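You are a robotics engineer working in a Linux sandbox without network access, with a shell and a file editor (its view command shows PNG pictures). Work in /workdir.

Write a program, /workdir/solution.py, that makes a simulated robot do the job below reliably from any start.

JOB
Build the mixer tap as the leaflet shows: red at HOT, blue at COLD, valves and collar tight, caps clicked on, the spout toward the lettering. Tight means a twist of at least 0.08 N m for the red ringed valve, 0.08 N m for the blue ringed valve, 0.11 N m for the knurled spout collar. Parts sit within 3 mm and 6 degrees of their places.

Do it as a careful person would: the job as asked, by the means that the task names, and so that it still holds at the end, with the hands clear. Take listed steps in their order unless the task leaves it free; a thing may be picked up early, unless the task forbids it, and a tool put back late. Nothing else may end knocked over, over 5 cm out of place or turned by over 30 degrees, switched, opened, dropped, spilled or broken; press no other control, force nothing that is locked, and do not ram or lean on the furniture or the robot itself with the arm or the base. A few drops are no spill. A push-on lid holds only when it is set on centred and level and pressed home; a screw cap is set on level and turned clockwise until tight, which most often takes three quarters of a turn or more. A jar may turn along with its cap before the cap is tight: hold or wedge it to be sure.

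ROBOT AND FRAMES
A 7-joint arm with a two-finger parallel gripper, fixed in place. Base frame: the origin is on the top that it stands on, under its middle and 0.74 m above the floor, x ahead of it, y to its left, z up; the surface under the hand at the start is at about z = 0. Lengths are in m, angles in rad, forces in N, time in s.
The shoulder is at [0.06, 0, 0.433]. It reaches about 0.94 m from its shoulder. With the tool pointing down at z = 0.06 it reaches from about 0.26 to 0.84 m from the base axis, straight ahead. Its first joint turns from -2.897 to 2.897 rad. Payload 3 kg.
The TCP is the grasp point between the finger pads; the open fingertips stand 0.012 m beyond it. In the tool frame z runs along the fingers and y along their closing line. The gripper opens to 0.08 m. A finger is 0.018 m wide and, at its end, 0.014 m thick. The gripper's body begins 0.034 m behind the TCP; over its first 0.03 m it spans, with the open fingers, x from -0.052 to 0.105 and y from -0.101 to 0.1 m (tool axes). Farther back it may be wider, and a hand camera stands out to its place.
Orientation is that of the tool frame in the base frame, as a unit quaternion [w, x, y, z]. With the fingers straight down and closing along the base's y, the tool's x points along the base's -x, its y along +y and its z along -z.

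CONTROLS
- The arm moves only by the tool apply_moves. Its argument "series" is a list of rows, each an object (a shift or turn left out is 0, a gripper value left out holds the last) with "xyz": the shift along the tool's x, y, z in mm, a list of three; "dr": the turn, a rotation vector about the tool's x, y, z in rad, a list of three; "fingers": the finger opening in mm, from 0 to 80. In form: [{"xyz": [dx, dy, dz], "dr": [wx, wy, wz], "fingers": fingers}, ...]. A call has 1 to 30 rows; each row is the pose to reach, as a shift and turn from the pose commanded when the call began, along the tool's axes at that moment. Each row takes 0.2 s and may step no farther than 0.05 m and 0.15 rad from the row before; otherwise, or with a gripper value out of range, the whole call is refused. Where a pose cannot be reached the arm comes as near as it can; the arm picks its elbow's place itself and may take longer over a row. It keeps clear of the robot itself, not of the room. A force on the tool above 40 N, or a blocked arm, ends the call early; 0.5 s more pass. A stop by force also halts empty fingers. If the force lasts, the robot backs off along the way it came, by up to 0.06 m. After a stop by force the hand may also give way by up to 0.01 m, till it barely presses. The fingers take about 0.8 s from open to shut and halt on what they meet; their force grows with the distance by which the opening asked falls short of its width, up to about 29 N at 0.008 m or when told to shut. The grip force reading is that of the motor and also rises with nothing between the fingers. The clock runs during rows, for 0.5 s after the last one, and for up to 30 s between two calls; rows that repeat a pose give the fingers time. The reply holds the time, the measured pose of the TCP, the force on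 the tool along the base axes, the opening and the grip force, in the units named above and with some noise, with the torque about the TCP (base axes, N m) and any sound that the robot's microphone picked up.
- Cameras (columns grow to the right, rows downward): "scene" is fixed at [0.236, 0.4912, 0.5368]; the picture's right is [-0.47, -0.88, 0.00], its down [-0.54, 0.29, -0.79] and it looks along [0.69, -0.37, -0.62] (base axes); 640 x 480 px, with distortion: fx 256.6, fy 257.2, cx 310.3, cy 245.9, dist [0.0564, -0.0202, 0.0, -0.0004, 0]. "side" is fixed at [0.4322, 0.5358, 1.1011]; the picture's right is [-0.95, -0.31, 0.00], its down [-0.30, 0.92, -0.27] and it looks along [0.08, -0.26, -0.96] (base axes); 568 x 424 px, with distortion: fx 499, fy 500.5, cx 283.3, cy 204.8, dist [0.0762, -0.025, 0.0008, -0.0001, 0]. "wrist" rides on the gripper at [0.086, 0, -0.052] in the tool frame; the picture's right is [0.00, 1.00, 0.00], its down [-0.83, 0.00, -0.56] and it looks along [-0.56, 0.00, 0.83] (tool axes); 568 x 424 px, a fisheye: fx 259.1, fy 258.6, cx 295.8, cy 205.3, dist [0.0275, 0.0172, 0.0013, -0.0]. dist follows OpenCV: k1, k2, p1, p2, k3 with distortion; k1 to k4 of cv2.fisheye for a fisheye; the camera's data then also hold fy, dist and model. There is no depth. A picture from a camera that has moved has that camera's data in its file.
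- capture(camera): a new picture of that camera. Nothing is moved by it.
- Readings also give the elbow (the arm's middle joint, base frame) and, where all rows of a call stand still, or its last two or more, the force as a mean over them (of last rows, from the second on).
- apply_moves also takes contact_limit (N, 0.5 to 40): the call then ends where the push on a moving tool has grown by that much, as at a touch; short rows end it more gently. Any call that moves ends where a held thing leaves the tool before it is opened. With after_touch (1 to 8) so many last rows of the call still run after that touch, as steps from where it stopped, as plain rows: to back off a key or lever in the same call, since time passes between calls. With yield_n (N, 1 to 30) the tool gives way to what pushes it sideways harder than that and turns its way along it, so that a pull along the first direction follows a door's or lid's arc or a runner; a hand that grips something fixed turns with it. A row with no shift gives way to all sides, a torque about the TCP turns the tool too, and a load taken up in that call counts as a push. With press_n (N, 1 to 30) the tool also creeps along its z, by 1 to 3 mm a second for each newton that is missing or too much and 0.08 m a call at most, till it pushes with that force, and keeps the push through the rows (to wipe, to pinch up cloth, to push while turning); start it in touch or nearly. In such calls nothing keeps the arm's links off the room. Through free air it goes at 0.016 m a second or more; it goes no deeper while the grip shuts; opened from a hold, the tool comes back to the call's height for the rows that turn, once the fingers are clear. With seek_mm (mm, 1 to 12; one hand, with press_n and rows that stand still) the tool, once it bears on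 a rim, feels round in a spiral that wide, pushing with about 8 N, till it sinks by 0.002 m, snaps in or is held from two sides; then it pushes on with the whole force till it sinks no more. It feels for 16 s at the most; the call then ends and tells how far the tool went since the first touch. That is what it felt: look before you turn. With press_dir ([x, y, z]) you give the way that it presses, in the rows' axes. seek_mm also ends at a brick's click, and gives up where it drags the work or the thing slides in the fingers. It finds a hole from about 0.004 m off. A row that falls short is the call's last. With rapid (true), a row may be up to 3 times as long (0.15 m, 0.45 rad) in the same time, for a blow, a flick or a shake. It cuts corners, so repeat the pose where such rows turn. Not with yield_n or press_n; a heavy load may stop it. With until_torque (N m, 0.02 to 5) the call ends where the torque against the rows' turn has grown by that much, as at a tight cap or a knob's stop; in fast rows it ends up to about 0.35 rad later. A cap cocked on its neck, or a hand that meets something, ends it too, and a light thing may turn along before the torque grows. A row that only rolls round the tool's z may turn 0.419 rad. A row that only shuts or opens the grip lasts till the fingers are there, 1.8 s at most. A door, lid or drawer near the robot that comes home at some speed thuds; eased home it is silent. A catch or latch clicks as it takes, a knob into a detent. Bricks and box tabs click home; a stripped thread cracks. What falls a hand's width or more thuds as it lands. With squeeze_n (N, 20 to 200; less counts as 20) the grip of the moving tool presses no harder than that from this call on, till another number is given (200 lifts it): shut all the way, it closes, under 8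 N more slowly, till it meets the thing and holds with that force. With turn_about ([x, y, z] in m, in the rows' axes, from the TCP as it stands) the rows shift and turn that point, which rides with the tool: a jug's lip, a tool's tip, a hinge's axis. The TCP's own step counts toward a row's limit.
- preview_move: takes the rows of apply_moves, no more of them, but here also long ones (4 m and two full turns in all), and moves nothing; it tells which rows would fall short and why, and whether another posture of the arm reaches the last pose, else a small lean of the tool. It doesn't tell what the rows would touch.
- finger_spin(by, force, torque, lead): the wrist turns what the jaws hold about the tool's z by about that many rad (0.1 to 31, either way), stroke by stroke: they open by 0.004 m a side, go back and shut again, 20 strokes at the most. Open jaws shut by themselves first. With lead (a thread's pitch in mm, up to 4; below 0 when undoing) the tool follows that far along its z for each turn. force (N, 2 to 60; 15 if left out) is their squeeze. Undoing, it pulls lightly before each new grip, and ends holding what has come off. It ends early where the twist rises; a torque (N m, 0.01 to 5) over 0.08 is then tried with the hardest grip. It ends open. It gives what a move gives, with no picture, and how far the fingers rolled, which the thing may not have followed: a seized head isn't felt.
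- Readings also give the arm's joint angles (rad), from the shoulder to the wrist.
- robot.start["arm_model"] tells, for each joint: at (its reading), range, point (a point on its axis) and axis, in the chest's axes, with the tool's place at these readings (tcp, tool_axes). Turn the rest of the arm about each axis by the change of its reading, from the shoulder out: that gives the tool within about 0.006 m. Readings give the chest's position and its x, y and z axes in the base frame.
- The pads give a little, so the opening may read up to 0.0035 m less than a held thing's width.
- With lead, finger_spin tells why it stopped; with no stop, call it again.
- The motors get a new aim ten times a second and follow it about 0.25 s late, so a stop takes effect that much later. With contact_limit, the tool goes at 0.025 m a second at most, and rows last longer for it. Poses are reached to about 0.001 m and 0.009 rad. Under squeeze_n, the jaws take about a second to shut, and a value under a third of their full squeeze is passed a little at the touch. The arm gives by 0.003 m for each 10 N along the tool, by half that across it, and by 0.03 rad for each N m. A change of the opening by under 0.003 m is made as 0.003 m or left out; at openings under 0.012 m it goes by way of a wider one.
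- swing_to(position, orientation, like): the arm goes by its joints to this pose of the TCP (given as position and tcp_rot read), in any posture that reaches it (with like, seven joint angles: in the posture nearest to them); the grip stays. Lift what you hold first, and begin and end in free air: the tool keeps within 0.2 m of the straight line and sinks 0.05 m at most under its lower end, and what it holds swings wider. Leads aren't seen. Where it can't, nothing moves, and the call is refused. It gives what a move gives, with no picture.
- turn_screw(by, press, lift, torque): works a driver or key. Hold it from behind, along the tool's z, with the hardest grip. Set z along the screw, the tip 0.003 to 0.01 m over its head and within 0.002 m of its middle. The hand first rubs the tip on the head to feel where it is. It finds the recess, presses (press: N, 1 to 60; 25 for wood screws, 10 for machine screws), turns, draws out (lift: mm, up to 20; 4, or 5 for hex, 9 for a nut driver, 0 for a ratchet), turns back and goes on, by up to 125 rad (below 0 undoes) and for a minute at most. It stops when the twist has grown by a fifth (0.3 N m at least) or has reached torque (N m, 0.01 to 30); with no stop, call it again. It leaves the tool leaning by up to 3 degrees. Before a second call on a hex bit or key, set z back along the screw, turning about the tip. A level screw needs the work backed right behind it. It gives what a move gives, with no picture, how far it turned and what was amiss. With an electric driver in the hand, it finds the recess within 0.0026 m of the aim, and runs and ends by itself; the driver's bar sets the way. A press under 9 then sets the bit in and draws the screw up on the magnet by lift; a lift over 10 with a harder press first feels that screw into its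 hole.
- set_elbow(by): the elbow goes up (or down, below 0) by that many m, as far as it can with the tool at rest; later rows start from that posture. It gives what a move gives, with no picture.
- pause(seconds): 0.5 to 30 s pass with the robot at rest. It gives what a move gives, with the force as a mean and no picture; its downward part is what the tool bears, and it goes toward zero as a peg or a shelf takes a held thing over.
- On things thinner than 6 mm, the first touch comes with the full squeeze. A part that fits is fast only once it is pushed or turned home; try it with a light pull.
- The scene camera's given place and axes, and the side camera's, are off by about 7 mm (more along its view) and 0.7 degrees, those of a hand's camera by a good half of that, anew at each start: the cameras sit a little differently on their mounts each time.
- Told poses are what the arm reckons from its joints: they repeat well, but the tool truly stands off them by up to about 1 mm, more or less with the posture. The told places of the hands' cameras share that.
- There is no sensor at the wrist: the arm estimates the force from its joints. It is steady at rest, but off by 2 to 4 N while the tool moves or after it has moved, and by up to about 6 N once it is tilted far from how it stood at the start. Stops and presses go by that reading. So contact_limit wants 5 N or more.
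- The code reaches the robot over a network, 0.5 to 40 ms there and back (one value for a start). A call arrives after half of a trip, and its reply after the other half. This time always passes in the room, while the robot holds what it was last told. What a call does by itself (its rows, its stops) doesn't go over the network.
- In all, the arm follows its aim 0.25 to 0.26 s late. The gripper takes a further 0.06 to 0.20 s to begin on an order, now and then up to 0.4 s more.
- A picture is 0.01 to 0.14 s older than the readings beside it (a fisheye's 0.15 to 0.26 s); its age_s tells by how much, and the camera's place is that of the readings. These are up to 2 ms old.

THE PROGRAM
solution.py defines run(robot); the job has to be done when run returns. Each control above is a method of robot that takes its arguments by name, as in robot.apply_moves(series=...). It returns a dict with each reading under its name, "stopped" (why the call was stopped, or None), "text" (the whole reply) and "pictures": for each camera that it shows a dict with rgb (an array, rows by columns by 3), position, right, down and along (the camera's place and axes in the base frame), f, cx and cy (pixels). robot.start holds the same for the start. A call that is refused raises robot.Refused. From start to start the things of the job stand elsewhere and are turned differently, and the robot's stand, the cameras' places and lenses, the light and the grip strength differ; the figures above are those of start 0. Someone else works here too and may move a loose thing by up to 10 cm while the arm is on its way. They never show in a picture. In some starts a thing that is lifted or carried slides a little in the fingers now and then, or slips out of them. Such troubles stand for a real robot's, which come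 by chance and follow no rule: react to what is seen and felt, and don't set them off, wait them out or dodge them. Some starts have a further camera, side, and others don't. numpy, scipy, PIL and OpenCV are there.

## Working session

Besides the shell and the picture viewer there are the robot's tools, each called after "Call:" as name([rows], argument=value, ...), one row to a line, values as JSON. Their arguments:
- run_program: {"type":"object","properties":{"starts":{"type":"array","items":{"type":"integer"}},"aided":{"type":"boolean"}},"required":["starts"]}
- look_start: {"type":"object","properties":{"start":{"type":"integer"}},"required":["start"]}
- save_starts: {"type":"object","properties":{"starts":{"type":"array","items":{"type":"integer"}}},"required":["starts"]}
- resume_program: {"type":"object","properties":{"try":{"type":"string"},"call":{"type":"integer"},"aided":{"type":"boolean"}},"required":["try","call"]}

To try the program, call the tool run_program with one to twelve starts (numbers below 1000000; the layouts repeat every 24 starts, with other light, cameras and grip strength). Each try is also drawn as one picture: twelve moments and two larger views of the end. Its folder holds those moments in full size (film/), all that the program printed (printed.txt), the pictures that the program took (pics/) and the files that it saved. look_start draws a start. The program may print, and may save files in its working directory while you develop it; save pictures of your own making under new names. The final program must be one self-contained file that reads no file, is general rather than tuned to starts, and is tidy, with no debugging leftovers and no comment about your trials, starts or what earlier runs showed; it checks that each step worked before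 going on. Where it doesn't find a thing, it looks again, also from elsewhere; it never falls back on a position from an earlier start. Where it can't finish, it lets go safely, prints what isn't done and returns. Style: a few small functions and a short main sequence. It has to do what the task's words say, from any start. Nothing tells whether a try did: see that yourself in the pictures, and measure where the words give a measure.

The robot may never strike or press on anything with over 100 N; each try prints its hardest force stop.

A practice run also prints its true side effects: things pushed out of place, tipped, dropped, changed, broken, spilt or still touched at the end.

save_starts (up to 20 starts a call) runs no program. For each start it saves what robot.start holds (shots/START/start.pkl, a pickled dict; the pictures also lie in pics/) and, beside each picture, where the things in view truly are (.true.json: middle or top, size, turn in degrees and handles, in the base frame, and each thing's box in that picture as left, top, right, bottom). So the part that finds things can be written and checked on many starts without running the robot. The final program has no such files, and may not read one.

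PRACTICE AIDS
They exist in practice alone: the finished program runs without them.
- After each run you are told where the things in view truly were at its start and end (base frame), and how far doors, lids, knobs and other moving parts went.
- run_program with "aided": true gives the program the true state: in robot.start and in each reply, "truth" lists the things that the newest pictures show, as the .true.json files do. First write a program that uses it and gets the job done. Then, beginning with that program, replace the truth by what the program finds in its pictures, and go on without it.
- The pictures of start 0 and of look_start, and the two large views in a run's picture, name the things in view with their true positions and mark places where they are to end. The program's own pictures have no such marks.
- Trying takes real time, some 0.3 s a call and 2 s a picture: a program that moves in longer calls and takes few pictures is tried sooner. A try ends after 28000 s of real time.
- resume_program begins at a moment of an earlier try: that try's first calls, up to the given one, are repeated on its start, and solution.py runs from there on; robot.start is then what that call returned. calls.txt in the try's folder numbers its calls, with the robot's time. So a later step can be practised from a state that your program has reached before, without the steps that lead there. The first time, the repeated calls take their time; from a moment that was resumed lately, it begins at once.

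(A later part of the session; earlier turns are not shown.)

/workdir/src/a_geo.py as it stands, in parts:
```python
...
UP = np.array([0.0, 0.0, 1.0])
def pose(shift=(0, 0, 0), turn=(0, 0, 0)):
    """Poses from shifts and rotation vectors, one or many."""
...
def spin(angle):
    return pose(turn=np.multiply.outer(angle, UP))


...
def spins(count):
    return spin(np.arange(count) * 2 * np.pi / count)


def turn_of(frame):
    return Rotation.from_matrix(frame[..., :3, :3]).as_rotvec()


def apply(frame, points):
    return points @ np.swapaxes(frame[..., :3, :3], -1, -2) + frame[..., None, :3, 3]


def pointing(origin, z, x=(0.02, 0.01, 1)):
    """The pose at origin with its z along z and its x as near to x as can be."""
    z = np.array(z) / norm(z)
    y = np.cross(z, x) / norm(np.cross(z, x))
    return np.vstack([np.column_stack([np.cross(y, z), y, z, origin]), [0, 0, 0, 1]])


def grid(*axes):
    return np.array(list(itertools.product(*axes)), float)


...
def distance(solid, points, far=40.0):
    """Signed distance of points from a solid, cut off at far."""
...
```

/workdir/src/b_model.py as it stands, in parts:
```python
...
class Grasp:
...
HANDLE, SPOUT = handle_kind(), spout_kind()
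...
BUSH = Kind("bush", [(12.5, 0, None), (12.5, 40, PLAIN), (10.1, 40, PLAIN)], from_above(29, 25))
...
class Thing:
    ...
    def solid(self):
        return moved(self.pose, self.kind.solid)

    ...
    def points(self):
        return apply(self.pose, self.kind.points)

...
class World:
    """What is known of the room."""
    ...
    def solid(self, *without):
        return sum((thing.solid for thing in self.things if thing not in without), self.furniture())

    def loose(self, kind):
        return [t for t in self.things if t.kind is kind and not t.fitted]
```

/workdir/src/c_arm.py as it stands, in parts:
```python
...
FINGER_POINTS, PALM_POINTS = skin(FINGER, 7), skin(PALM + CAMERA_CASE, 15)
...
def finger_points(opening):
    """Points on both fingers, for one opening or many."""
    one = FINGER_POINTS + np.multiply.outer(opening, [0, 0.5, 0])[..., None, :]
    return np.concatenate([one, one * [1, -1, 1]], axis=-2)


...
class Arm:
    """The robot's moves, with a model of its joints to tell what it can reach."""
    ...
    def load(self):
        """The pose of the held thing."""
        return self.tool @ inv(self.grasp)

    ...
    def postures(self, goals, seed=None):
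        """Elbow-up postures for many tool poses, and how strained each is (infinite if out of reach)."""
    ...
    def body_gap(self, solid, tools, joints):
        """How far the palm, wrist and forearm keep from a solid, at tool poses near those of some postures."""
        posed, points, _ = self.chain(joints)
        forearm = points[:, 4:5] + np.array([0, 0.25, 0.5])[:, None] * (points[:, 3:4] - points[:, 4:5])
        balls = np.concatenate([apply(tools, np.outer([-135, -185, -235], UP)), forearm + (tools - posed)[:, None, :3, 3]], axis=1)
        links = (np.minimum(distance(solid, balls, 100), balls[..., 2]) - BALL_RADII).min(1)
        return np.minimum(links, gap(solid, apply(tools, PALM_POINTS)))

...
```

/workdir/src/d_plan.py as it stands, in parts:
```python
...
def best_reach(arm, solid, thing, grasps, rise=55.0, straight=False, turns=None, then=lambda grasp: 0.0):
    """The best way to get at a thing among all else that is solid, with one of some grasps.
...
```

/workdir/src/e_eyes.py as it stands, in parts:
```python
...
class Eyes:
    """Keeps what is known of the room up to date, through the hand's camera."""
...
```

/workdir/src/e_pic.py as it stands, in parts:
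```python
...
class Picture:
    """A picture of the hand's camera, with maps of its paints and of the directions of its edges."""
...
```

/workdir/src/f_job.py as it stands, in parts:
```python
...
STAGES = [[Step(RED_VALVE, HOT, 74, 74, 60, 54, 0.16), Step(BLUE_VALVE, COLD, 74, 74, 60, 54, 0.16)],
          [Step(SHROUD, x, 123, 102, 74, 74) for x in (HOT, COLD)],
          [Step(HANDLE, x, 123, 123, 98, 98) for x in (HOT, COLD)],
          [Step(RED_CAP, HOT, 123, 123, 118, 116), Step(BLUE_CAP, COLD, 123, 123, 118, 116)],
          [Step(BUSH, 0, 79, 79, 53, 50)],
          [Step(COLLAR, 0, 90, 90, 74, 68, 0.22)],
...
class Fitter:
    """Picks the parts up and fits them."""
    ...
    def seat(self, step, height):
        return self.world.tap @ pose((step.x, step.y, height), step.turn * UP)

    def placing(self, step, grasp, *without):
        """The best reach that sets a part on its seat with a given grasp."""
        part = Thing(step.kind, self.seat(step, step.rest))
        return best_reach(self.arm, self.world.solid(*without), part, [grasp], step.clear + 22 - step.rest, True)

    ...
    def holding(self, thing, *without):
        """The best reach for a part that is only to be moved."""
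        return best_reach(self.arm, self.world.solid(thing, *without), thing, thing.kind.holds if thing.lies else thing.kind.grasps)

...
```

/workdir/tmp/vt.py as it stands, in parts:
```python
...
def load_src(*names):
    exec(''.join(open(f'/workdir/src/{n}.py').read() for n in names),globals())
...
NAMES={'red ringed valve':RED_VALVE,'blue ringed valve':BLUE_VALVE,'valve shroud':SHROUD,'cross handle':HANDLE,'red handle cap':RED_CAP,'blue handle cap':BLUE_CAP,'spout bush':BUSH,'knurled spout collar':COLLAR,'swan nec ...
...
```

```bash
cd /workdir && cat src/e_eyes.py src/f_job.py src/x_rec.py
```

```text
def spot_held(picture, kind, tool, grasp):
    """The grasp by which a part now sits in the fingers, near the one last known, and how well that matches."""
    shifts = grid(np.arange(-9, 9.1, 0.75), (-1, 0, 1), np.arange(-9, 12.1, 0.75))
    best = 0, tool @ inv(grasp)
    for tilt in np.array([0, -1, 1, -2, 2, -3, 3, -4, 4]) * (0.02 if kind is SPOUT else 0.08):
        place = tool @ pose(turn=(0, tilt, 0)) @ inv(grasp)
        scores = match([picture], kind, place, [], shifts @ tool[:3, :3].T, painted=kind in VALVES + CAPS)
        scores -= 0.02 * np.log1p(norm(shifts, axis=1)) + 0.03 * np.sqrt(abs(tilt) / 0.08)
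        best = max(best, (scores.max(), pose(tool[:3, :3] @ shifts[scores.argmax()]) @ place), key=lambda option: option[0])
    spreads = [1, 1, 1, 0.04, 0.02, 0.02] if kind is SPOUT else [1, 1, 1, 0.01, 0.02, 0.01]
    place = refine([picture], lambda view, at: visible_lines(view, kind, at, []), best[1], tool, spreads)
    return inv(place) @ tool, match([picture], kind, place, [], painted=kind in VALVES + CAPS)[0]


class Eyes:
    """Keeps what is known of the room up to date, through the hand's camera."""

    AROUND = [(-270, 120), (-270, -130), (0, -190), (270, -130), (270, 120), (0, 190)]

    def __init__(self, arm, world):
        self.arm, self.world = arm, world
        self.mount, self.green = np.eye(4), table_hue(arm.robot.start["pictures"]["wrist"]["rgb"])

    def look(self):
        self.arm.wait()
        data = self.arm.robot.capture(camera="wrist")["pictures"]["wrist"]
        if self.green is None:
            self.green = table_hue(data["rgb"])
        return Picture(data, self.mount, 0 if self.green is None else self.green, self.arm.width)

    def look_at(self, point, range_, **wishes):
        """A list with a picture of a point, or an empty one if the camera can't be brought there."""
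        try:
            view_from(self.arm, self.world, point, range_, **wishes)
        except Trouble:
            return []
        return [self.look()]

    def on_tap(self, x, y, z=0.0):
        return apply(self.world.tap, np.array([[x, y, z]]))[0]

    def find_tap(self):
        """Find the tap, and with it the camera's true seat on the hand; the pictures taken of it."""
        arm, world = self.arm, self.world
        above = pose(arm.tool[:3, 3] * [0.9, 0.9, 0] + 380 * UP)
        for heading in np.pi * np.array([1, 0.5, 0, 1.5, 1.25, 0.75, 0.25]):
            world.tap = spot_tap(self.look())
            if world.tap is not None:
                break
            arm.travel(world.solid(), above @ spin(heading) @ leaning(-20), fingers=80)
        else:
            raise Trouble("the tap is nowhere to be seen")
        world.things = [Thing(SPOUT, world.tap @ pose(SPOUT_HOLE))]
        world.leaflet = world.tap @ pose((-110, 190, 0))
        inward, pictures = np.arctan2(*world.tap[1::-1, 3]) + np.pi, []
        for x, heading in ((0, -1.6), (-50, -0.2), (50, 1.5), (0, 3.0)):
            pictures += self.look_at(self.on_tap(x, 20, 40), 190, heading=inward + heading)
        world.tap, self.mount = calibrate(pictures, world.tap)
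        world.things = [Thing(SPOUT, world.tap @ pose(SPOUT_HOLE))]
        for picture in pictures:
            picture.pose = picture.told @ self.mount
        return pictures

    def find_all(self):
        pictures = self.find_tap() + self.tour()
        leaflet = spot_leaflet(pictures, self.world.tap)
        if leaflet is not None:
            self.world.leaflet = leaflet
        self.update(pictures)

    def tour(self, spread=1.0, heading=None):
        """Pictures of the table all round the tap."""
        return sum((self.look_at(self.on_tap(x * spread, min(y * spread, 190)), 270, heading=heading) for x, y in self.AROUND), [])

    def update(self, pictures):
        """Correct the loose things that some pictures show, forget those that are gone and add new ones."""
        world = self.world
        for thing in [thing for thing in world.things if not thing.fitted and thing.kind is not SPOUT]:
            solid, tops = world.solid(thing), thing.points[thing.points[:, 2] > thing.middle[2]]
            views = [picture for picture in pictures if picture.shows(tops, solid).mean() > 0.6
                     and norm(picture.eye - thing.middle) < min(1.4 * picture.eye[2], 400)]
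            if views:
                seen = polish(views, thing, solid)
                thing.pose, thing.score = seen.pose, seen.score
                if seen.score < LIKELY:
                    print("DBG gone", thing.kind.name, np.round(thing.middle), round(seen.score, 2))
                    world.things.remove(thing)
        new = sort_out(pictures, world)
        print("DBG new", *[f"{t.kind.name} {np.round(t.middle)} {t.score:.2f};" for t in new]) if new else None
        world.things += new

    def refit(self, thing):
        """Correct a thing's pose from where the hand stands; whether it is there."""
        picture, solid = self.look(), self.world.solid(thing)
        if thing.kind is SPOUT:
            seen = hunt([picture], SPOUT, thing.pose @ spin(np.arange(-0.3, 0.31, 0.02)), solid, level_shifts(2, 1))
            place = refine([picture], lambda view, at: visible_lines(view, SPOUT, at, solid), seen.pose, seen.pose,
                           [1, 1, 1, 0.015, 0.015, 0.03])
            seen = Thing(SPOUT, place, score=match([picture], SPOUT, place, solid)[0])
        else:
            seen = polish([picture], thing, solid)
        print("DBG refit", thing.kind.name, round(seen.score, 2), np.round(seen.middle - thing.middle, 1))
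        if seen.score > LIKELY:
            thing.pose, thing.score = seen.pose, seen.score
        return seen.score > LIKELY

    def in_hand(self, picture):
        """Correct the grasp for how the held part sits in the fingers."""
        arm = self.arm
        grasp, score = spot_held(picture, arm.held.kind, arm.tool, arm.grasp)
        print("DBG hand", round(score, 2), np.round((inv(grasp) - inv(arm.grasp))[:3, 3], 1), np.round(np.degrees(turn_of(inv(grasp) @ arm.grasp)), 1))
        if score > LIKELY:
            arm.grasp = grasp

    def aim(self, picture):
        """The tap's pose as a picture has it, which makes up for the arm's own errors in that posture."""
        world, arm = self.world, self.arm
        held = moved(arm.load, arm.held.kind.solid) if arm.held else []
        parts = [(thing.kind, inv(world.tap) @ thing.pose) for thing in world.things if thing.fitted]

        def lines(view, tap):
            solid = moved(tap @ inv(world.tap), world.solid()) + held
            marks = np.vstack([FIXTURE_LINES] + [apply(place, kind.lines(apply(inv(tap @ place), view.eye[None])[0]))
                                                 for kind, place in parts])
            return marks[view.shows(apply(tap, marks[:, 0]), solid)]

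        pivot = pose(arm.tool[:3, 3] * [1, 1, 0] + 70 * UP)
        tap = refine([picture], lines, world.tap, pivot, [1.5, 1.5, 1, 0.002, 0.002, 0.003], (4, 2, 1.5))
        print("DBG aim", np.round((tap @ inv(world.tap) @ pivot - pivot)[:3, 3], 1))
        return pose((tap @ inv(world.tap) @ pivot - pivot)[:3, 3]) @ world.tap

    def height_of(self, thing):
        """How far a part stands above the pose that it should have on the tap (infinite if it isn't there)."""
        picture, solid = self.look(), self.world.solid(thing)
        place = self.aim(picture) @ inv(self.world.tap) @ thing.pose
        heights = np.arange(-3, 16, 0.5)
        scores = match([picture], thing.kind, place, solid, np.outer(heights, UP), painted=thing.kind in VALVES + CAPS)
        print("DBG height", heights[scores.argmax()], round(scores.max(), 2))
        return heights[scores.argmax()] if scores.max() > LIKELY else np.inf


# ---------------------------------------------------------------- the job

@dataclass(eq=False)
class Step:
    """A part and where it goes; the heights are those of its foot."""
    kind: Kind
    x: float
    clear: float                  # it passes over all that is there
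    entry: float                  # it meets its seat
    rest: float                   # it has slid on as far as it goes by itself
    home: float                   # it is screwed or pressed home
    torque: float = 0.0           # N m
    y: float = 0.0
    turn: float = 0.0

    def __str__(self):
        return self.kind.name + {HOT: " at HOT", COLD: " at COLD"}.get(self.x, "")


STAGES = [[Step(RED_VALVE, HOT, 74, 74, 60, 54, 0.16), Step(BLUE_VALVE, COLD, 74, 74, 60, 54, 0.16)],
          [Step(SHROUD, x, 123, 102, 74, 74) for x in (HOT, COLD)],
          [Step(HANDLE, x, 123, 123, 98, 98) for x in (HOT, COLD)],
          [Step(RED_CAP, HOT, 123, 123, 118, 116), Step(BLUE_CAP, COLD, 123, 123, 118, 116)],
          [Step(BUSH, 0, 79, 79, 53, 50)],
          [Step(COLLAR, 0, 90, 90, 74, 68, 0.22)],
          [Step(SPOUT, 0, 95, 95, 63, 63, turn=-np.pi / 2)]]
SPOUT_TO_RACK = Step(SPOUT, SPOUT_HOLE[0], RACK_TOP, RACK_TOP, SPOUT_HOLE[2], SPOUT_HOLE[2], y=SPOUT_HOLE[1])


def shifted(kind, old, new):
    """How far a part has moved, its turn about its axis aside."""
    return norm(apply(old - new, np.outer([0, kind.height], UP)), axis=1).max()


class Fitter:
    """Picks the parts up and fits them."""

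    def __init__(self, robot):
        self.robot, self.arm, self.world = robot, Arm(robot), World()
        self.eyes = Eyes(self.arm, self.world)

    def seat(self, step, height):
        return self.world.tap @ pose((step.x, step.y, height), step.turn * UP)

    def placing(self, step, grasp, *without):
        """The best reach that sets a part on its seat with a given grasp."""
        part = Thing(step.kind, self.seat(step, step.rest))
        return best_reach(self.arm, self.world.solid(*without), part, [grasp], step.clear + 22 - step.rest, True)

    def picking(self, step, thing, *without):
        """The best reach for a part with a grasp that it can be fitted with."""
        return best_reach(self.arm, self.world.solid(thing, *without), thing, thing.kind.grasps, straight=thing.kind is SPOUT,
                          then=lambda grasp: self.placing(step, Grasp(grasp.tool, grasp.width), thing, *without).cost)

    def holding(self, thing, *without):
        """The best reach for a part that is only to be moved."""
        return best_reach(self.arm, self.world.solid(thing, *without), thing, thing.kind.holds if thing.lies else thing.kind.grasps)

    def approach(self, thing, reach):
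        """Go to a reach's hover and look; the shift by which the thing lies off its planned place."""
        planned, middle = thing.pose, thing.middle
        self.arm.travel(self.world.solid(), reach.hover, fingers=reach.opening)
        self.arm.fingers(reach.opening)
        if not self.eyes.refit(thing):
            return np.eye(4)
        if shifted(thing.kind, planned, thing.pose) > 4:
            raise Trouble(f"the {thing.kind.name} is not where it was")
        return pose(thing.middle - middle) if thing.kind.symmetry > 1 else thing.pose @ inv(planned)

    def take(self, thing, reach):
        """Grip a thing and lift it."""
        arm, planned = self.arm, thing.pose
        shift = self.approach(thing, reach)
        tool, hover = shift @ reach.tool, shift @ reach.hover
        arm.settle(hover, within=0.7)
        touched = arm.line(tool, contact_limit=9)["stopped"] and not arm.is_at(tool, 2.5)
        if not touched:
            arm.settle(tool, within=0.7)
            arm.fingers(0)
        print("DBG grip", thing.kind.name, round(arm.width, 1), reach.grasp.width, "cost", round(reach.cost, 1), "tilt", round(np.degrees(np.arccos(-arm.tool[2, 2]))), np.round(arm.joints, 1))
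        if touched or abs(arm.width + 1.5 - reach.grasp.width) > 4:
            arm.fingers(reach.opening)
            arm.line(hover)
            raise Trouble(f"the fingers did not get round the {thing.kind.name}")
        arm.grasp = inv(thing.pose) @ arm.tool
        centre = apply(inv(arm.grasp), np.array([[0, 0, arm.grasp[2, 3]]]))[0]
        arm.grasp = arm.grasp @ pose((0, centre[1] * (reach.grasp.width < 60), 0))
        arm.held, arm.held_width = thing, arm.width
        self.world.things.remove(thing)
        arm.line(lift(5) @ arm.tool)
        arm.line(lift(5) @ hover)
        self.eyes.in_hand(self.eyes.look())

    def let_go(self, opening, away):
        arm, thing = self.arm, self.arm.held
        thing.pose, arm.held = arm.load, None
        self.world.things.append(thing)
        arm.fingers(opening)
        arm.line(away)
        return thing

    def set_aside(self, then=lambda thing: 0.0):
        """Lay the held thing on a free spot; what it will cost to grip it there is told by then(thing)."""
        arm, kind, solid = self.arm, self.arm.held.kind, self.world.solid()
        if kind is SPOUT:
            reach = self.insert(SPOUT_TO_RACK)
            return self.let_go(reach.opening, reach.hover)
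        rest, back = pose(), -arm.grasp[:3, 2]
        if kind in VALVES:
            rest = pointing((-34.5, 0, 12), (1, 0, 0), UP) @ spin(-np.arctan2(back[1], back[0]))
        spots = apply(self.world.tap, grid(np.arange(-280, 281, 40), np.arange(-200, 81, 40), [0]))
        room = distance(solid, spots + 10 * UP, 110)
        order = np.argsort(abs(norm(spots - arm.points[0] * [1, 1, 0], axis=1) - 480) / 5 - room)
        options = []
        for spot, yaw in itertools.product(spots[order[:4]], np.arange(8) * np.pi / 4):
            thing = Thing(kind, pose(spot, yaw * UP) @ rest)
            reach = best_reach(arm, solid, thing, [Grasp(arm.grasp, arm.width + 1.5)], 45, True, turns=1)
            if reach.grasp:
                options.append((reach.cost + min(then(thing), 50), reach))
                if len(options) >= 6 and min(cost for cost, _ in options) < 6:
                    break
        if not options:
            raise Trouble(f"there is no room to put the {kind.name} down")
        reach = min(options, key=lambda option: option[0])[1]
        arm.travel(solid, reach.hover)
        self.eyes.in_hand(self.eyes.look())
        arm.line(lift(-apply(arm.load, kind.points)[:, 2].min()) @ arm.tool, contact_limit=6)
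        thing = self.let_go(reach.opening, reach.hover)
        thing.pose = reach.tool @ inv(reach.grasp.tool) if kind not in VALVES else lift(-1.5) @ reach.tool @ inv(reach.grasp.tool)

    def slide(self, thing, reach, move):
        """Drag a thing along the table under the shut fingertips."""
        arm = self.arm
        shift = self.approach(thing, reach)
        tool = shift @ reach.tool
        arm.settle(lift(6) @ tool, within=0.7)
        if arm.line(lift(-5) @ tool, stride=2, contact_limit=5)["stopped"] and arm.is_at(tool, 4):
            arm.line(lift(-1.5) @ shift @ move @ inv(shift) @ arm.tool, stride=4, contact_limit=14)
            thing.pose = move @ thing.pose
        print("DBG slid", np.round(arm.tool[:3, 3] - tool[:3, 3], 1), np.round((move @ tool - tool)[:3, 3], 1))
        arm.line(lift(40) @ arm.tool)

    def find(self, step):
        """A loose part for a step, just seen from close by."""
        world, eyes = self.world, self.eyes
        if step.kind is SPOUT:
            spout = world.loose(SPOUT)[0]
            view_from(self.arm, world, apply(spout.pose, np.array([[50, 0, 120]]))[0], 220, subject=spout)
            if not eyes.refit(spout):
                raise Trouble("the spout is not in the rack")
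            return spout
        for attempt in range(4):
            for _ in range(4):
                loose = world.loose(step.kind)
                if not loose:
                    break
                thing = max(loose, key=lambda thing: (thing.score > SURE, step.x * (inv(world.tap) @ thing.pose)[0, 3]))
                first = eyes.look_at(thing.middle, 150, subject=thing)
                eyes.update(first)
                if thing in world.things and thing.score < SURE + 0.1:
                    eyes.update(first + eyes.look_at(thing.middle, 150, subject=thing, avoid=[picture.eye for picture in first]))
                print("DBG found", thing.kind.name, round(thing.score, 2), np.round(thing.middle))
                if thing in world.things:
                    return thing
            eyes.update(eyes.tour(1 + 0.2 * attempt, heading=2.0 * attempt if attempt else None))
        raise Trouble(f"the {step.kind.name} is nowhere to be seen")

    def fetch(self, step):
        """Get the step's part into the hand, with a grasp that lets it be fitted."""
        for _ in range(8):
            thing = self.find(step)
            pick = self.picking(step, thing)
            hold = self.holding(thing) if thing.lies else Reach()
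            print("DBG plan", round(pick.cost, 1), round(hold.cost, 1))
            if pick.cost < min(hold.cost + 6, 9):
                return self.take(thing, pick)
            if hold.cost > 6 and self.make_room(thing, min(pick.cost, hold.cost)):
                continue
            if pick.cost < hold.cost + 6:
                return self.take(thing, pick)
            if not hold.grasp:
                break
            self.take(thing, hold)
            self.set_aside(lambda laid: self.picking(step, laid).cost)
        raise Trouble(f"there is no room to grip the {step.kind.name}")

    def make_room(self, thing, cost):
        """Move a neighbour away or slide the thing out, if that makes it easier to grip than it is."""
        world = self.world
        others = [other for other in world.things if other is not thing and not other.fitted and other.kind is not SPOUT]
        for other in sorted(others, key=lambda other: norm(other.middle - thing.middle))[:2]:
            if self.holding(thing, other).cost < min(cost - 3, 6):
                self.eyes.update(self.eyes.look_at(other.middle, 150, subject=other))
                hold = self.holding(other)
                if other in world.things and hold.cost < min(cost - 3, 7):
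                    self.take(other, hold)
                    self.set_aside()
                    return True
        if thing.kind in (SPOUT, BUSH) or thing.lies and abs(thing.pose[2, 2]) > 0.1 or thing.kind in VALVES and not thing.lies:
            return False
        reach, move = best_slide(self.arm, world.solid(thing), thing, lambda slid: self.holding(slid, thing).cost)
        print("DBG slide plan", round(reach.cost, 1))
        if reach.cost + 1 < cost:
            self.slide(thing, reach, move)
        return reach.cost + 1 < cost

    def push(self, force, **options):
        down = self.arm.tool[:3, :3].T @ -UP
        return self.arm.note(self.robot.apply_moves(series=[{}] * 8, press_n=force, press_dir=down.tolist(), **options))

    def insert(self, step):
        """Set the held part on its seat; the reach that it went in by."""
        arm, eyes = self.arm, self.eyes
        for attempt in range(5):
            reach = self.placing(step, Grasp(arm.grasp, arm.width + 1.5))
            if not reach.grasp:
                raise Trouble(f"the {step.kind.name} cannot be fitted the way it is held")
            arm.travel(self.world.solid(), reach.hover)
            picture = eyes.look()
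            eyes.in_hand(picture)
            if shifted(step.kind, inv(reach.grasp.tool), inv(arm.grasp)) > 4:
                continue
            seat = eyes.aim(picture) @ inv(self.world.tap) @ reach.tool @ inv(reach.grasp.tool)
            for height in sorted({step.clear, step.entry}, reverse=True):
                above = lift(height + 4 - step.rest) @ seat @ arm.grasp
                arm.settle(above, inv(arm.grasp)[:3, 3])
            arm.line(lift(seat[2, 3] - 1.5 - arm.load[2, 3]) @ arm.tool, stride=3, contact_limit=6)
            print("DBG foot", np.round(inv(seat)[:3] @ arm.load[:, 3], 1), "tilt", round(np.degrees(np.arccos(-arm.tool[2, 2]))), np.round(arm.joints, 1))
            if arm.load[2, 3] > seat[2, 3] + 2.5 and attempt:
                reply = self.push(9, seek_mm=3)
                print("DBG seek", np.round(inv(seat)[:3] @ arm.load[:, 3], 1), reply["stopped"])
            eyes.in_hand(eyes.look())
            if arm.load[2, 3] < seat[2, 3] + 2.5:
                return reach
            arm.line(lift(step.clear + 22 - arm.load[2, 3]) @ arm.tool)
        raise Trouble(f"the {step.kind.name} does not go on")

    def click(self, step):
        for force in (14, 22, 30):
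            reply = self.push(force)
            print("DBG heard", reply.get("heard"), round(self.arm.load[2, 3], 1))
            if "snap" in (reply.get("heard") or ""):
                return
        raise Trouble(f"the {step.kind.name} does not click on")

    def tighten(self, step, thing):
        """Screw a part that stands on its thread down tight."""
        arm, solid = self.arm, self.world.solid(thing)
        grip, width = (27, 42) if step.kind is COLLAR else (36.5, 24)
        tools = lift(grip) @ self.seat(step, step.rest) @ spins(24) @ leaning(0)
        costs = sum(np.minimum(arm.costs(solid, lift(step.home - step.rest) @ tools @ spin(stroke), width + 14), 30)
                    for stroke in (-1.05, -0.5, 0, 0.5, 1.05))
        tool = tools[np.argmin(costs)]
        arm.travel(self.world.solid(), lift(40) @ tool, fingers=width + 14)
        tool = self.eyes.aim(self.eyes.look()) @ inv(self.world.tap) @ tool
        arm.line(tool, contact_limit=9)
        arm.settle(tool)
        for _ in range(3):
            reply = arm.note(self.robot.finger_spin(by=26, force=15, torque=step.torque, lead=2))
            print("DBG spin", round(costs.min(), 1), reply.get("fingers rolled"), reply.get("strokes"), reply["stopped"] or reply["text"], np.round(arm.tool[2, 3] - grip, 1), np.round(arm.joints, 1))
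            if "torque asked" in (reply["stopped"] or ""):
                break
        arm.line(lift(46) @ arm.tool)
        if "torque asked" not in (reply["stopped"] or ""):
            raise Trouble(f"the {step.kind.name} does not get tight")

    def fit(self, step):
        print("DBG ==", step, self.arm.wait()["clock"])
        self.fetch(step)
        reach = self.insert(step)
        if step.kind in CAPS:
            self.click(step)
        thing = self.let_go(reach.opening, lift(20 * (step.kind in VALVES)) @ reach.hover)
        thing.pose, thing.fitted = self.seat(step, step.rest), True
        if step.torque:
            self.tighten(step, thing)
        thing.pose = self.seat(step, step.home)
        if self.eyes.height_of(thing) > 2.2:
            print("DBG NOT HOME")

    def recover(self):
        """After trouble, get the hand empty and clear."""
        if self.arm.held:
            self.set_aside()
        self.arm.fingers(min(self.arm.width + 14, 80))
        self.arm.line(lift(30) @ self.arm.tool)

    def build(self, todo):
        """Do the steps of one stage, the one whose part is easiest to get at first."""
        ease = {step: min((self.holding(thing).cost for thing in self.world.loose(step.kind)), default=np.inf) for step in todo}
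        todo.sort(key=ease.get)
        for _ in range(8):
            try:
                self.fit(todo[0])
                todo.pop(0)
            except Trouble as trouble:
                print("Trying again:", trouble)
                self.recover()
                todo.reverse()
            if not todo:
                return
        raise Trouble("too many tries")


def run(robot):
    fitter, stages = Fitter(robot), [list(stage) for stage in STAGES]
    try:
        fitter.eyes.find_all()
        for stage in stages:
            fitter.build(stage)
        print("The tap is built.")
    except Trouble as trouble:
        print(f"Stopped: {trouble}. Not done:", ", ".join(str(step) for stage in stages for step in stage))


_run = run
def run(robot):
    import pickle, time, traceback, sys, io
    log=[]; t0=time.process_time(); n=[0]
    class Rec:
        def __init__(s): s.start=robot.start; s.Refused=robot.Refused; s.last=robot.start
        def __getattr__(s,name):
            f=getattr(robot,name)
            def g(**k):
                o=f(**k); n[0]+=1
                if name=='capture':
                    fr=sys._getframe(1); tag=[]; E=fr.f_locals.get('self')
                    while fr and len(tag)<5: tag.append(fr.f_code.co_name); fr=fr.f_back
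                    st=None
                    if hasattr(E,'world'):
                        a,w=E.arm,E.world; st=dict(tool=a.tool,width=a.width,held=a.held and a.held.kind.name,grasp=a.grasp,tap=w.tap,leaflet=w.leaflet,mount=E.mount,green=E.green,things=[(t.kind.name,t.pose,t.fitted,t.score) for t in w.things],joints=a.joints)
                    log.append(dict(last={a:s.last[a] for a in('position','tcp_rot','width','clock')},truth=o.get('truth'),cam=k['camera'],tag=tag,state=st,call=n[0]))
                    sys.stdout.write(f'[{len(log)-1}]')
                elif 'position' in o:
                    s.last=o
                    if o.get('heard') and o['heard']!='snap' or (o['stopped'] and name=='apply_moves' and 'as much as was asked' not in o['stopped']): print('DBG event',name,'call',n[0],o['clock'],o.get('heard'),(o['stopped'] or '')[:90],np.round(1000*np.array(o['position'])))
                return o
            return g
    out=sys.stdout; sys.stdout=buf=io.StringIO()
    try: _run(Rec())
    except Exception: traceback.print_exc(file=buf)
    sys.stdout=out; open('log.txt','w').write(buf.getvalue()); pickle.dump(log,open('log.pkl','wb'))
    L=[l.split(']')[-1] if l.startswith('[') else l for l in buf.getvalue().splitlines() if 'DBG' not in l]
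    print('\n'.join(L[-4:])[-400:], '| cpu',round(time.process_time()-t0))
```

```bash
cd /workdir && grep -c . tmp/cross.txt; grep -E "STUCK|LOOP" tmp/cross.txt; ls runs | tail; cat tmp/pt.py; cat tmp/vis.py; cat tmp/data.py; cat tmp/vt.py; cat tmp/t3.py
```

```text
96
20,8 2 r:tslide 6.7[-92. -38.]0.2t15 r:take 2.8 STUCK
0,17 4 r:take 2.6 STUCK
20,8 2 r:tslide 6.7[-92. -38.]0.2t15 r:take 2.8 STUCK
23,16 1 r:take 4.4 STUCK
018_start15
018_start19
018_start7
019_start7
020_start11
020_start19
020_start20
021_start11
022_start14
022_start6
from vt import *
LAY=pickle.load(open('/workdir/tmp/layouts.pkl','rb')); KIND={k.name:k for k in NAMES.values()}
def setup(s,valves=None):
    arm=Arm(types.SimpleNamespace(start=pickle.load(open(f'/workdir/shots/{s}/start.pkl','rb'))))
    w=World(); w.tap,w.leaflet,T=LAY[s]
    if w.leaflet is None: w.leaflet=w.tap@pose((-71,244,0))
    w.things=[Thing(KIND[n],p) for n,p in T if valves is None or 'valve' not in n]
    if valves is not None: w.things+=[Thing(KIND[n],w.tap@inv(LAY[valves][0])@p) for n,p in LAY[valves][2] if 'valve' in n]
    for t in w.things:
        if t.kind in VALVES and abs(t.pose[2,2])<.1: t.pose[2,3]=10.5
    return arm,w
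def desc(r):
    return 'inf' if not r.grasp else f"{r.cost:.1f}(w{r.grasp.width:.0f} o{r.opening:.0f} t{np.degrees(np.arccos(-r.tool[2,2])):.0f})"
if __name__=='__main__':
  for s in map(int,sys.argv[1:]):
    arm,w=setup(s); out=[]; t0=time.time(); V=[w.loose(k)[0] for k in VALVES]
    for t in V:
        out.append(f"{t.kind.name[0]}: {desc(best_reach(arm,w.solid(t),t,t.kind.grasps))} {desc(best_reach(arm,w.solid(t),t,t.kind.holds))} alone {desc(best_reach(arm,w.solid(*V),t,t.kind.holds))}")
    for t in w.things:
        if t not in V:
            r=best_reach(arm,w.solid(t,*V),t,t.kind.grasps)
            if r.cost>4: out.append(f"{t.kind.name} {desc(r)}")
    print(s,round(time.time()-t0),' | '.join(out))
import numpy as np, cv2, json, glob, pickle
def load(path):
    path=path.replace('.png','')
    p=json.load(open(path+'.json'))
    for k in('position','right','down','along','dist'): p[k]=np.array(p[k],float)
    p['rgb']=cv2.imread(path+'.png')[:,:,::-1].copy(); return p
def project(pic,P):
    q=(np.asarray(P,float)-pic['position'])@np.column_stack([pic['right'],pic['down'],pic['along']])
    x,y,z=q[...,0],q[...,1],q[...,2]; k=pic['dist']
    if pic['model']=='fisheye':
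        r=np.hypot(x,y)+1e-12; t=np.arctan2(r,z); s=t*(1+k[0]*t**2+k[1]*t**4+k[2]*t**6+k[3]*t**8)/r; u,v=x*s,y*s
    else:
        z=np.maximum(z,1e-3); x=x/z;y=y/z;r=np.minimum(x*x+y*y,3); s=1+k[0]*r+k[1]*r*r+k[4]*r**3
        u=x*s+2*k[2]*x*y+k[3]*(r+2*x*x); v=y*s+k[2]*(r+2*y*y)+2*k[3]*x*y
    return np.stack([pic['f']*u+pic['cx'],pic['fy']*v+pic['cy']],-1)
def ray(pic,uv):
    uv=np.asarray(uv,float); K=np.array([[pic['f'],0,pic['cx']],[0,pic['fy'],pic['cy']],[0,0,1]])
    a=uv.reshape(-1,1,2)
    n=cv2.fisheye.undistortPoints(a,K,pic['dist'][:4]) if pic['model']=='fisheye' else cv2.undistortPoints(a,K,pic['dist'])
    n=n.reshape(-1,2); d=n[:,:1]*pic['right']+n[:,1:]*pic['down']+pic['along']
    return (d/np.linalg.norm(d,axis=1,keepdims=True)).reshape(uv.shape[:-1]+(3,))
def hit(pic,uv,z):
    d=ray(pic,uv); return pic['position']+d*((z-pic['position'][2])/d[...,2:])
def warp(pic,c,ex,ey,w,h,res,interp=cv2.INTER_CUBIC):
    a=(np.arange(int(w/res))+.5)*res-w/2; b=(np.arange(int(h/res))+.5)*res-h/2
    P=np.asarray(c)+a[None,:,None]*np.asarray(ex,float)+b[:,None,None]*np.asarray(ey,float)
    uv=project(pic,P).astype(np.float32); return cv2.remap(pic['rgb'],uv[...,0],uv[...,1],interp)
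def save(n,im): cv2.imwrite(f'/workdir/tmp/{n}.png',np.ascontiguousarray(im[:,:,::-1]))
def tile(ims,n):
    ims=list(ims); h=max(i.shape[0] for i in ims); w=max(i.shape[1] for i in ims)
    ims=[cv2.copyMakeBorder(i,0,h-i.shape[0],0,w-i.shape[1],cv2.BORDER_CONSTANT) for i in ims]
    while len(ims)%n: ims.append(np.zeros_like(ims[0]))
    return np.vstack([np.hstack(ims[i:i+n]) for i in range(0,len(ims),n)])
def facing(pic,c,size,res=None,px=400):
    al=np.asarray(c)-pic['position']; al/=np.linalg.norm(al); ex=np.cross(al,[0,0,1.]); 
    ex=ex/np.linalg.norm(ex) if np.linalg.norm(ex)>.2 else pic['right']; ey=np.cross(al,ex)
    return warp(pic,c,ex,ey,size,size,size/px)
import glob,pickle,json,cv2,numpy as np
import vis
def rundir(s,n='*'): return sorted(glob.glob(f'/workdir/runs/{n}_start{s}'))[-1]
def dataset(s,n='01[67]'):
    D=rundir(s,n); log=pickle.load(open(D+'/log.pkl','rb')); f=[x for x in sorted(glob.glob(D+'/pics/*.png'),key=lambda x:int(x.split('/')[-1].split('_')[0])) if not x.split('/')[-1].startswith('000')]
    assert len(f)==len(log),(len(f),len(log))
    for l,x in zip(log,f): l['pic']=vis.load(x); l['file']=x
    return log
def startpics(s,n='01[67]'): return {x.split('_')[-1][:-4]:vis.load(x) for x in glob.glob(rundir(s,n)+'/pics/000*.png')}
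import sys,time,types,pickle
sys.path.insert(0,'/workdir/tmp')
import data,vis,lay
def load_src(*names):
    exec(''.join(open(f'/workdir/src/{n}.py').read() for n in names),globals())
load_src('a_geo','b_model','c_arm','d_plan','e_pic')
NAMES={'red ringed valve':RED_VALVE,'blue ringed valve':BLUE_VALVE,'valve shroud':SHROUD,'cross handle':HANDLE,'red handle cap':RED_CAP,'blue handle cap':BLUE_CAP,'spout bush':BUSH,'knurled spout collar':COLLAR,'swan neck spout':SPOUT}
def true_tap(s):
    c,R,yaw,T=lay.layout(s%24); return pose(np.round(c*100)*10,np.round(yaw/(np.pi/4))*np.pi/4*UP)
def overlay(pic,marks,c,size=80,px=240,text=''):
    f=dict(pic.lens); f['position']=pic.eye/1000; f['right'],f['down'],f['along']=pic.pose[:3,:3].T
    al=c-pic.eye; al/=norm(al); ex=np.cross(al,UP); ex=ex/norm(ex) if norm(ex)>.2 else f['right']; ey=np.cross(al,ex)
    im=vis.warp(f,c/1000,ex,ey,size/1000*1.0001,size/1000*1.0001,size/px/1000).copy()
    if len(marks):
      d=marks[:,0]-pic.eye; q=pic.eye+d*((c-pic.eye)@al/(d@al))[:,None]-c
      for u,v in zip(q@ex,q@ey): cv2.circle(im,(int((u/size*px+px/2-.5)*8),int((v/size*px+px/2-.5)*8)),5,(0,255,255),-1,cv2.LINE_AA,3)
    cv2.putText(im,text,(3,14),0,.45,(255,255,0),1,cv2.LINE_AA); return im
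from vt import *
import vt; vt.load_src('e_see'); from vt import *
M=pickle.load(open('mounts.pkl','rb'))
def pose_of(t):
    p=np.array(t['centre'])*1000; a=np.radians(t['yaw']); k=NAMES.get(t['name'])
    if k is SPOUT: return pose([*p[:2],t['foot_top_z'][0]*1000+1],(a-np.pi/2)*UP)@pose((-56,0,0))
    if t['tilt']>30:
        u=np.radians(t['tilt']); d=np.array([np.sin(a)*np.sin(u),-np.cos(a)*np.sin(u),np.cos(u)]); return pointing(p-k.height/2*d,d,UP)
    return pose([*p[:2],t['foot_top_z'][0]*1000],a*UP)
def closeups(s):
    A=data.dataset(s); tap,m,g=M[s]
    for l in A[12:]:
        p=Picture(l['pic'],m,g,80); w=World(); w.tap=tap
        w.things=[Thing(NAMES[t['name']],pose_of(t)) for t in l['truth'] if t['name'] in NAMES]
        if not w.things: continue
        t=min(w.things,key=lambda t:norm(t.middle-p.eye))
        yield p,w,t
if __name__=='__main__':
  ims={}
  for s in map(int,sys.argv[1:]):
    for p,w,t in closeups(s):
        sol=w.solid(t); f=polish([p],t,sol); e=(f.middle-t.middle)
        if t.kind is SPOUT: continue
        ims.setdefault(t.kind.name.split()[-1],[]).append((overlay(p,np.empty((0,2,3)),f.middle,75 if t.kind in VALVES or t.kind is HANDLE else 55,230,f'{s} {f.score:.2f} {e[0]:.1f} {e[1]:.1f}'),overlay(p,apply(f.pose,visible_lines(p,f.kind,f.pose,sol)),f.middle,75 if t.kind in VALVES or t.kind is HANDLE else 55,230)))
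  vis.save('a',vis.tile([i for k in ims for pair in (ims[k]*4)[:4] for i in pair],8))
```

```bash
cd /workdir && cat > tmp/st.py <<'EOF'
from vt import *
import vt, glob, re
vt.load_src('e_see','e_eyes','f_job'); from vt import *
KIND={k.name:k for k in NAMES.values()}
def pose_of(t):
    p=np.array(t['centre'])*1000; a=np.radians(t['yaw']); k=NAMES.get(t['name'])
    if k is SPOUT: return pose([*p[:2],t['foot_top_z'][0]*1000+1],(a-np.pi/2)*UP)@pose((-56,0,0))
    if t['tilt']>30:
        u=np.radians(t['tilt']); d=np.array([np.sin(a)*np.sin(u),-np.cos(a)*np.sin(u),np.cos(u)]); return pointing(p-k.height/2*d,d,UP)
    return pose([*p[:2],t['foot_top_z'][0]*1000],a*UP)
class Run:
    def __init__(s,name):
        s.dir=sorted(glob.glob(f'/workdir/runs/*{name}'))[-1]; s.start=int(s.dir.split('start')[-1])
        s.log=pickle.load(open(s.dir+'/log.pkl','rb'))
        f=[x for x in sorted(glob.glob(s.dir+'/pics/*.png'),key=lambda x:int(x.split('/')[-1].split('_')[0])) if not x.split('/')[-1].startswith('000')]
        s.files=f[-len(s.log):] if len(f)>=len(s.log) else f+[None]*(len(s.log)-len(f))
    def pic(s,k):
        st=s.log[k]['state']; return Picture(vis.load(s.files[k]),st['mount'],st['green'],st['width'])
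    def fitter(s,k):
        st=s.log[k]['state']
        start=pickle.load(open(s.dir+'/start.pkl','rb')) if glob.glob(s.dir+'/start.pkl') else pickle.load(open(f'/workdir/shots/{s.start%24}/start.pkl','rb'))
        F=Fitter.__new__(Fitter); F.robot=types.SimpleNamespace(start=start); F.arm=a=Arm(F.robot); F.world=w=World()
        F.eyes=E=Eyes.__new__(Eyes); E.arm,E.world,E.mount,E.green=a,w,st['mount'],st['green']
        w.tap,w.leaflet=st['tap'],st['leaflet']; w.things=[Thing(KIND[n],p,f,sc) for n,p,f,sc in st['things']]
        a.tool,a.joints,a.width,a.grasp=st['tool'],st['joints'],st['width'],st['grasp']
        if st['held']: a.held=Thing(KIND[st['held']],a.load); a.held_width=a.width
        return F
    def truth(s,k): return {t['name']:t for t in s.log[k]['truth'] or []}
def desc(r):
    return 'inf' if not r.grasp else f"{r.cost:.1f}(w{r.grasp.width:.0f} o{r.opening:.0f} t{np.degrees(np.arccos(min(1,-r.tool[2,2]))):.0f})"
STEP={str(s):s for g in STAGES for s in g}
EOF
grep -n "==\|Trying\|Stopped" runs/022_start14/log.txt | cut -c1-200; tail -20 runs/022_start14/log.txt | cut -c1-250; grep -n "" runs/022_start6/log.txt | cut -c1-220 | tail -40
```

```text
2:DBG == red valve at HOT 72.8
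38:DBG == blue valve at COLD 247.5
44:Trying again: the fingers did not get round the blue valve
45:DBG == blue valve at COLD 265.6
79:DBG == shroud at HOT 446.3
91:DBG == shroud at COLD 487.4
107:DBG == handle at HOT 537.8
119:DBG == handle at COLD 569.4
139:DBG == blue cap at COLD 640.5
152:DBG == red cap at HOT 678.8
165:DBG == bush 713.2
         ~~~~^^^^^^^
  File "solution.py", line 1434, in run
    fitter.build(stage)
    ~~~~~~~~~~~~^^^^^^^
  File "solution.py", line 1418, in build
    self.fit(todo[0])
    ~~~~~~~~^^^^^^^^^
  File "solution.py", line 1393, in fit
    self.fetch(step)
    ~~~~~~~~~~^^^^^^
  File "solution.py", line 1301, in fetch
    if hold.cost > 6 and self.make_room(thing, min(pick.cost, hold.cost)):
                         ~~~~~~~~~~~~~~^^^^^^^^^^^^^^^^^^^^^^^^^^^^^^^^^^
  File "solution.py", line 1320, in make_room
    self.take(other, hold)
    ~~~~~~~~~^^^^^^^^^^^^^
  File "solution.py", line 1204, in take
    print("DBG grip", thing.kind.name, round(arm.width, 1), reach.grasp.width, "cost", round(reach.cost, 1), "tilt", round(np.degrees(np.arccos(-arm.tool[2, 2]))), np.round(arm.joints, 1))
                                                                                                                     ~~~~~^^^^^^^^^^^^^^^^^^^^^^^^^^^^^^^^^^^^^^^^
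ValueError: cannot convert float NaN to integer
1:[0][1][2][3][4][5][6][7][8][9][10]DBG new red cap [762. 371.   8.] 0.72; blue cap [378. -71.   8.] 0.70; shroud [405. 423.  13.] 0.66; shroud [288. -27.  13.] 0.64; handle [352. 221.  11.] 0.61; handle [728. 255.  11.]
2:DBG == blue valve at COLD 68.3
3:[11]DBG found blue valve 0.63 [551.  41.  10.]
4:DBG plan inf inf
5:DBG slide plan 2.8
6:[12]DBG refit blue valve 0.5 [-0.3  0.5  0. ]
7:DBG slid [ 0.1 -0.4  0.4] [-0.2 -0.1  0. ]
8:[13]DBG found blue valve 0.53 [551.  41.  10.]
9:DBG plan inf 1.4
10:[14]DBG refit blue valve 0.54 [-0.7  0.2  0. ]
11:DBG grip blue valve 68.8 69 cost 1.4 tilt 0 [-0.2  0.8  0.2  2.2 -0.7  0.2 -1.7]
12:[15]DBG hand 0.6 [ 2.2  1.4 -1. ] [-0.5  0.1  0.3]
13:Trying again: there is no room to put the blue valve down
14:Stopped: there is no room to put the blue valve down. Not done: blue valve at COLD, red valve at HOT, shroud at HOT, shroud at COLD, handle at HOT, handle at COLD, red cap at HOT, blue cap at COLD, bush, collar, spout
```

```bash
cd /workdir/tmp && sed -n 160,185p ../runs/022_start14/log.txt | cut -c1-200; cat > t5.py <<'EOF'
from st import *
R=Run('022_start14')
k=[i for i,l in enumerate(R.log) if l['last']['clock']>713][0]
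F=R.fitter(k); st=STEP['bush']; b=F.world.loose(BUSH)[0]
print(desc(F.holding(b)), [desc(F.placing(st,g,b)) for g in BUSH.grasps])
g=BUSH.grasps[0]; part=Thing(BUSH,F.seat(st,st.rest)); sol=F.world.solid(b)
tools=part.pose@spins(24)@g.tool
shut=apply(tools,finger_points(g.width)); print(np.round(distance(sol,shut,5).min(1),1))
print(np.round(distance(sol,apply(pose(np.outer([0,.1,.25,.45,.7,1],48*UP)),part.points),1).min(1),1))
R=Run('022_start6'); F=R.fitter(15); a=F.arm
print(np.round(a.grasp,2),a.width)
back=-a.grasp[:3,2]; rest=pointing((-34.5, 0, 12), (1, 0, 0), UP) @ spin(-np.arctan2(back[1], back[0]))
t=Thing(a.held.kind,pose((400,0,0))@rest); print(np.round(t.pose@a.grasp,2)); print(apply(t.pose@a.grasp,finger_points(a.width+1.5))[:,2].min())
EOF
python3 t5.py
```

```text
DBG foot [ 0.3  0.2 -1. ] tilt 10 [ 0.7  0.4  0.3  2.5 -0.3  0.5  0.2]
[76]DBG hand 0.68 [ 0.4  0.2 -0.4] [0.1 0.3 0. ]
DBG heard snap 116.6
[77]DBG aim [-0.2  1.   0.5]
DBG height 0.0 0.75
DBG == bush 713.2
[78]DBG found bush 0.84 [413. 374.  20.]
DBG plan inf inf
[79][80]DBG refit collar 0.66 [0.2 0.6 0. ]
DBG grip collar 41.3 42 cost 0.2 tilt 10 [ 0.8  1.3 -0.1  1.  -0.1  0.7  1.1]
[81]DBG hand 0.64 [-0.4  0.1  0.4] [ 0.2 -0.4 -0. ]
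[82]DBG hand 0.64 [-0.1 -0.2  0.1] [ 0.  -0.1 -0. ]
[83]DBG found bush 0.85 [412. 374.  20.]
DBG plan inf inf
[84][85]DBG refit collar 0.68 [0.2 0.7 0. ]
DBG grip collar 41.1 42 cost 0.0 tilt 0 [ 0.6  0.7 -0.   2.4  0.1 -0.   1.1]
[86]DBG hand 0.65 [-0.2  0.6  0.5] [ 0.1 -0.3 -0. ]
[87]DBG hand 0.64 [ 0.1 -0.3  0.2] [0.1 0.  0. ]
[88]DBG found bush 0.84 [413. 374.  20.]
DBG plan inf inf
[89][90]DBG refit collar 0.7 [-0.4  0.5  0. ]
DBG grip collar 41.3 42 cost 0.0 tilt 0 [ 0.6  0.8  0.   2.3 -0.   0.1  0.9]
[91]DBG hand 0.7 [-0.5  0.4  0.4] [ 0.1 -0.2  0. ]
[92]DBG hand 0.7 [-0.3 -0.1  0.1] [ 0.2  0.  -0. ]
[93]DBG found bush 0.85 [413. 374.  20.]
DBG plan inf inf
0.2(w25 o41 t0) ['inf', 'inf', 'inf', 'inf', 'inf', 'inf', 'inf', 'inf', 'inf', 'inf', 'inf']
[3.4 3.4 3.4 3.4 3.4 3.4 3.4 3.4 3.4 3.4 3.4 3.4 3.4 3.4 3.4 3.4 3.4 3.4
 3.4 3.4 3.4 3.4 3.4 3.4]
[ -3.5  -7.8 -13.6  -4.    1.    1. ]
[[-0.   -0.   -1.    2.1 ]
 [-1.   -0.    0.    0.26]
 [-0.    1.   -0.   34.68]
 [ 0.    0.    0.    1.  ]] 68.8
[[-0.0000e+00  1.0000e+00 -0.0000e+00  4.0018e+02]
 [ 1.0000e+00  0.0000e+00 -0.0000e+00 -2.7000e-01]
 [ 0.0000e+00 -0.0000e+00 -1.0000e+00  1.4100e+01]
 [ 0.0000e+00  0.0000e+00  0.0000e+00  1.0000e+00]]
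1.9537580814589592
```

```bash
cd /workdir/tmp && cat > t5.py <<'EOF'
from st import *
R=Run('022_start6'); F=R.fitter(15); arm=F.arm; solid=F.world.solid(); kind=arm.held.kind
print(np.round(F.world.tap[:3,3]), np.degrees(turn_of(F.world.tap)))
back=-arm.grasp[:3,2]; rest=pointing((-34.5, 0, 12), (1, 0, 0), UP) @ spin(-np.arctan2(back[1], back[0]))
spots = apply(F.world.tap, grid(np.arange(-280, 281, 40), np.arange(-200, 81, 40), [0]))
room = distance(solid, spots + 10 * UP, 110)
order = np.argsort(abs(norm(spots - arm.points[0] * [1, 1, 0], axis=1) - 480) / 5 - room)
for o in order[:8]:
    print(spots[o].round(),room[o], [desc(best_reach(arm, solid, Thing(kind, pose(spots[o], yaw * UP) @ rest), [Grasp(arm.grasp, arm.width + 1.5)], 45, True, turns=1)) for yaw in np.arange(4)*np.pi/4])
t=Thing(kind,pose(spots[order[0]])@rest); tools=(t.pose@arm.grasp)[None]
print(apply(tools, PALM_POINTS[::3])[..., 2].min(1), arm.postures(tools), arm.body_gap(solid+t.solid,tools,arm.postures(tools)[0]))
EOF
python3 t5.py
```

```text
[509. 128.   0.] [  -0.           -0.         -134.92323478]
[452. 298.   0.] 90.0 ['inf', '0.4(w70 o80 t0)', '0.3(w70 o80 t0)', '0.2(w70 o80 t0)']
[480. 326.   0.] 89.99999 ['inf', '0.4(w70 o80 t0)', '0.3(w70 o80 t0)', '0.2(w70 o80 t0)']
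[423. 326.   0.] 78.42825 ['inf', '0.4(w70 o80 t0)', '0.3(w70 o80 t0)', '0.2(w70 o80 t0)']
[536. 439.   0.] 110.0 ['inf', '0.4(w70 o80 t0)', '0.3(w70 o80 t0)', '0.2(w70 o80 t0)']
[565. 411.   0.] 110.0 ['inf', '0.4(w70 o80 t0)', '0.3(w70 o80 t0)', '0.2(w70 o80 t0)']
[536. 383.   0.] 98.48857 ['inf', '0.4(w70 o80 t0)', '0.3(w70 o80 t0)', '0.2(w70 o80 t0)']
[508. 354.   0.] 90.0 ['inf', '0.4(w70 o80 t0)', '0.3(w70 o80 t0)', '0.2(w70 o80 t0)']
[565. 468.   0.] 110.0 ['inf', '0.4(w70 o80 t0)', '0.3(w70 o80 t0)', '0.2(w70 o80 t0)']
[47.84278976] (array([[6.46564874e-01, 7.96435658e-01, 2.55892883e-03, 2.24384162e+00,
        6.08523138e-04, 1.03741343e-01, 2.21465439e+00]]), array([inf])) [20.10483551]
```

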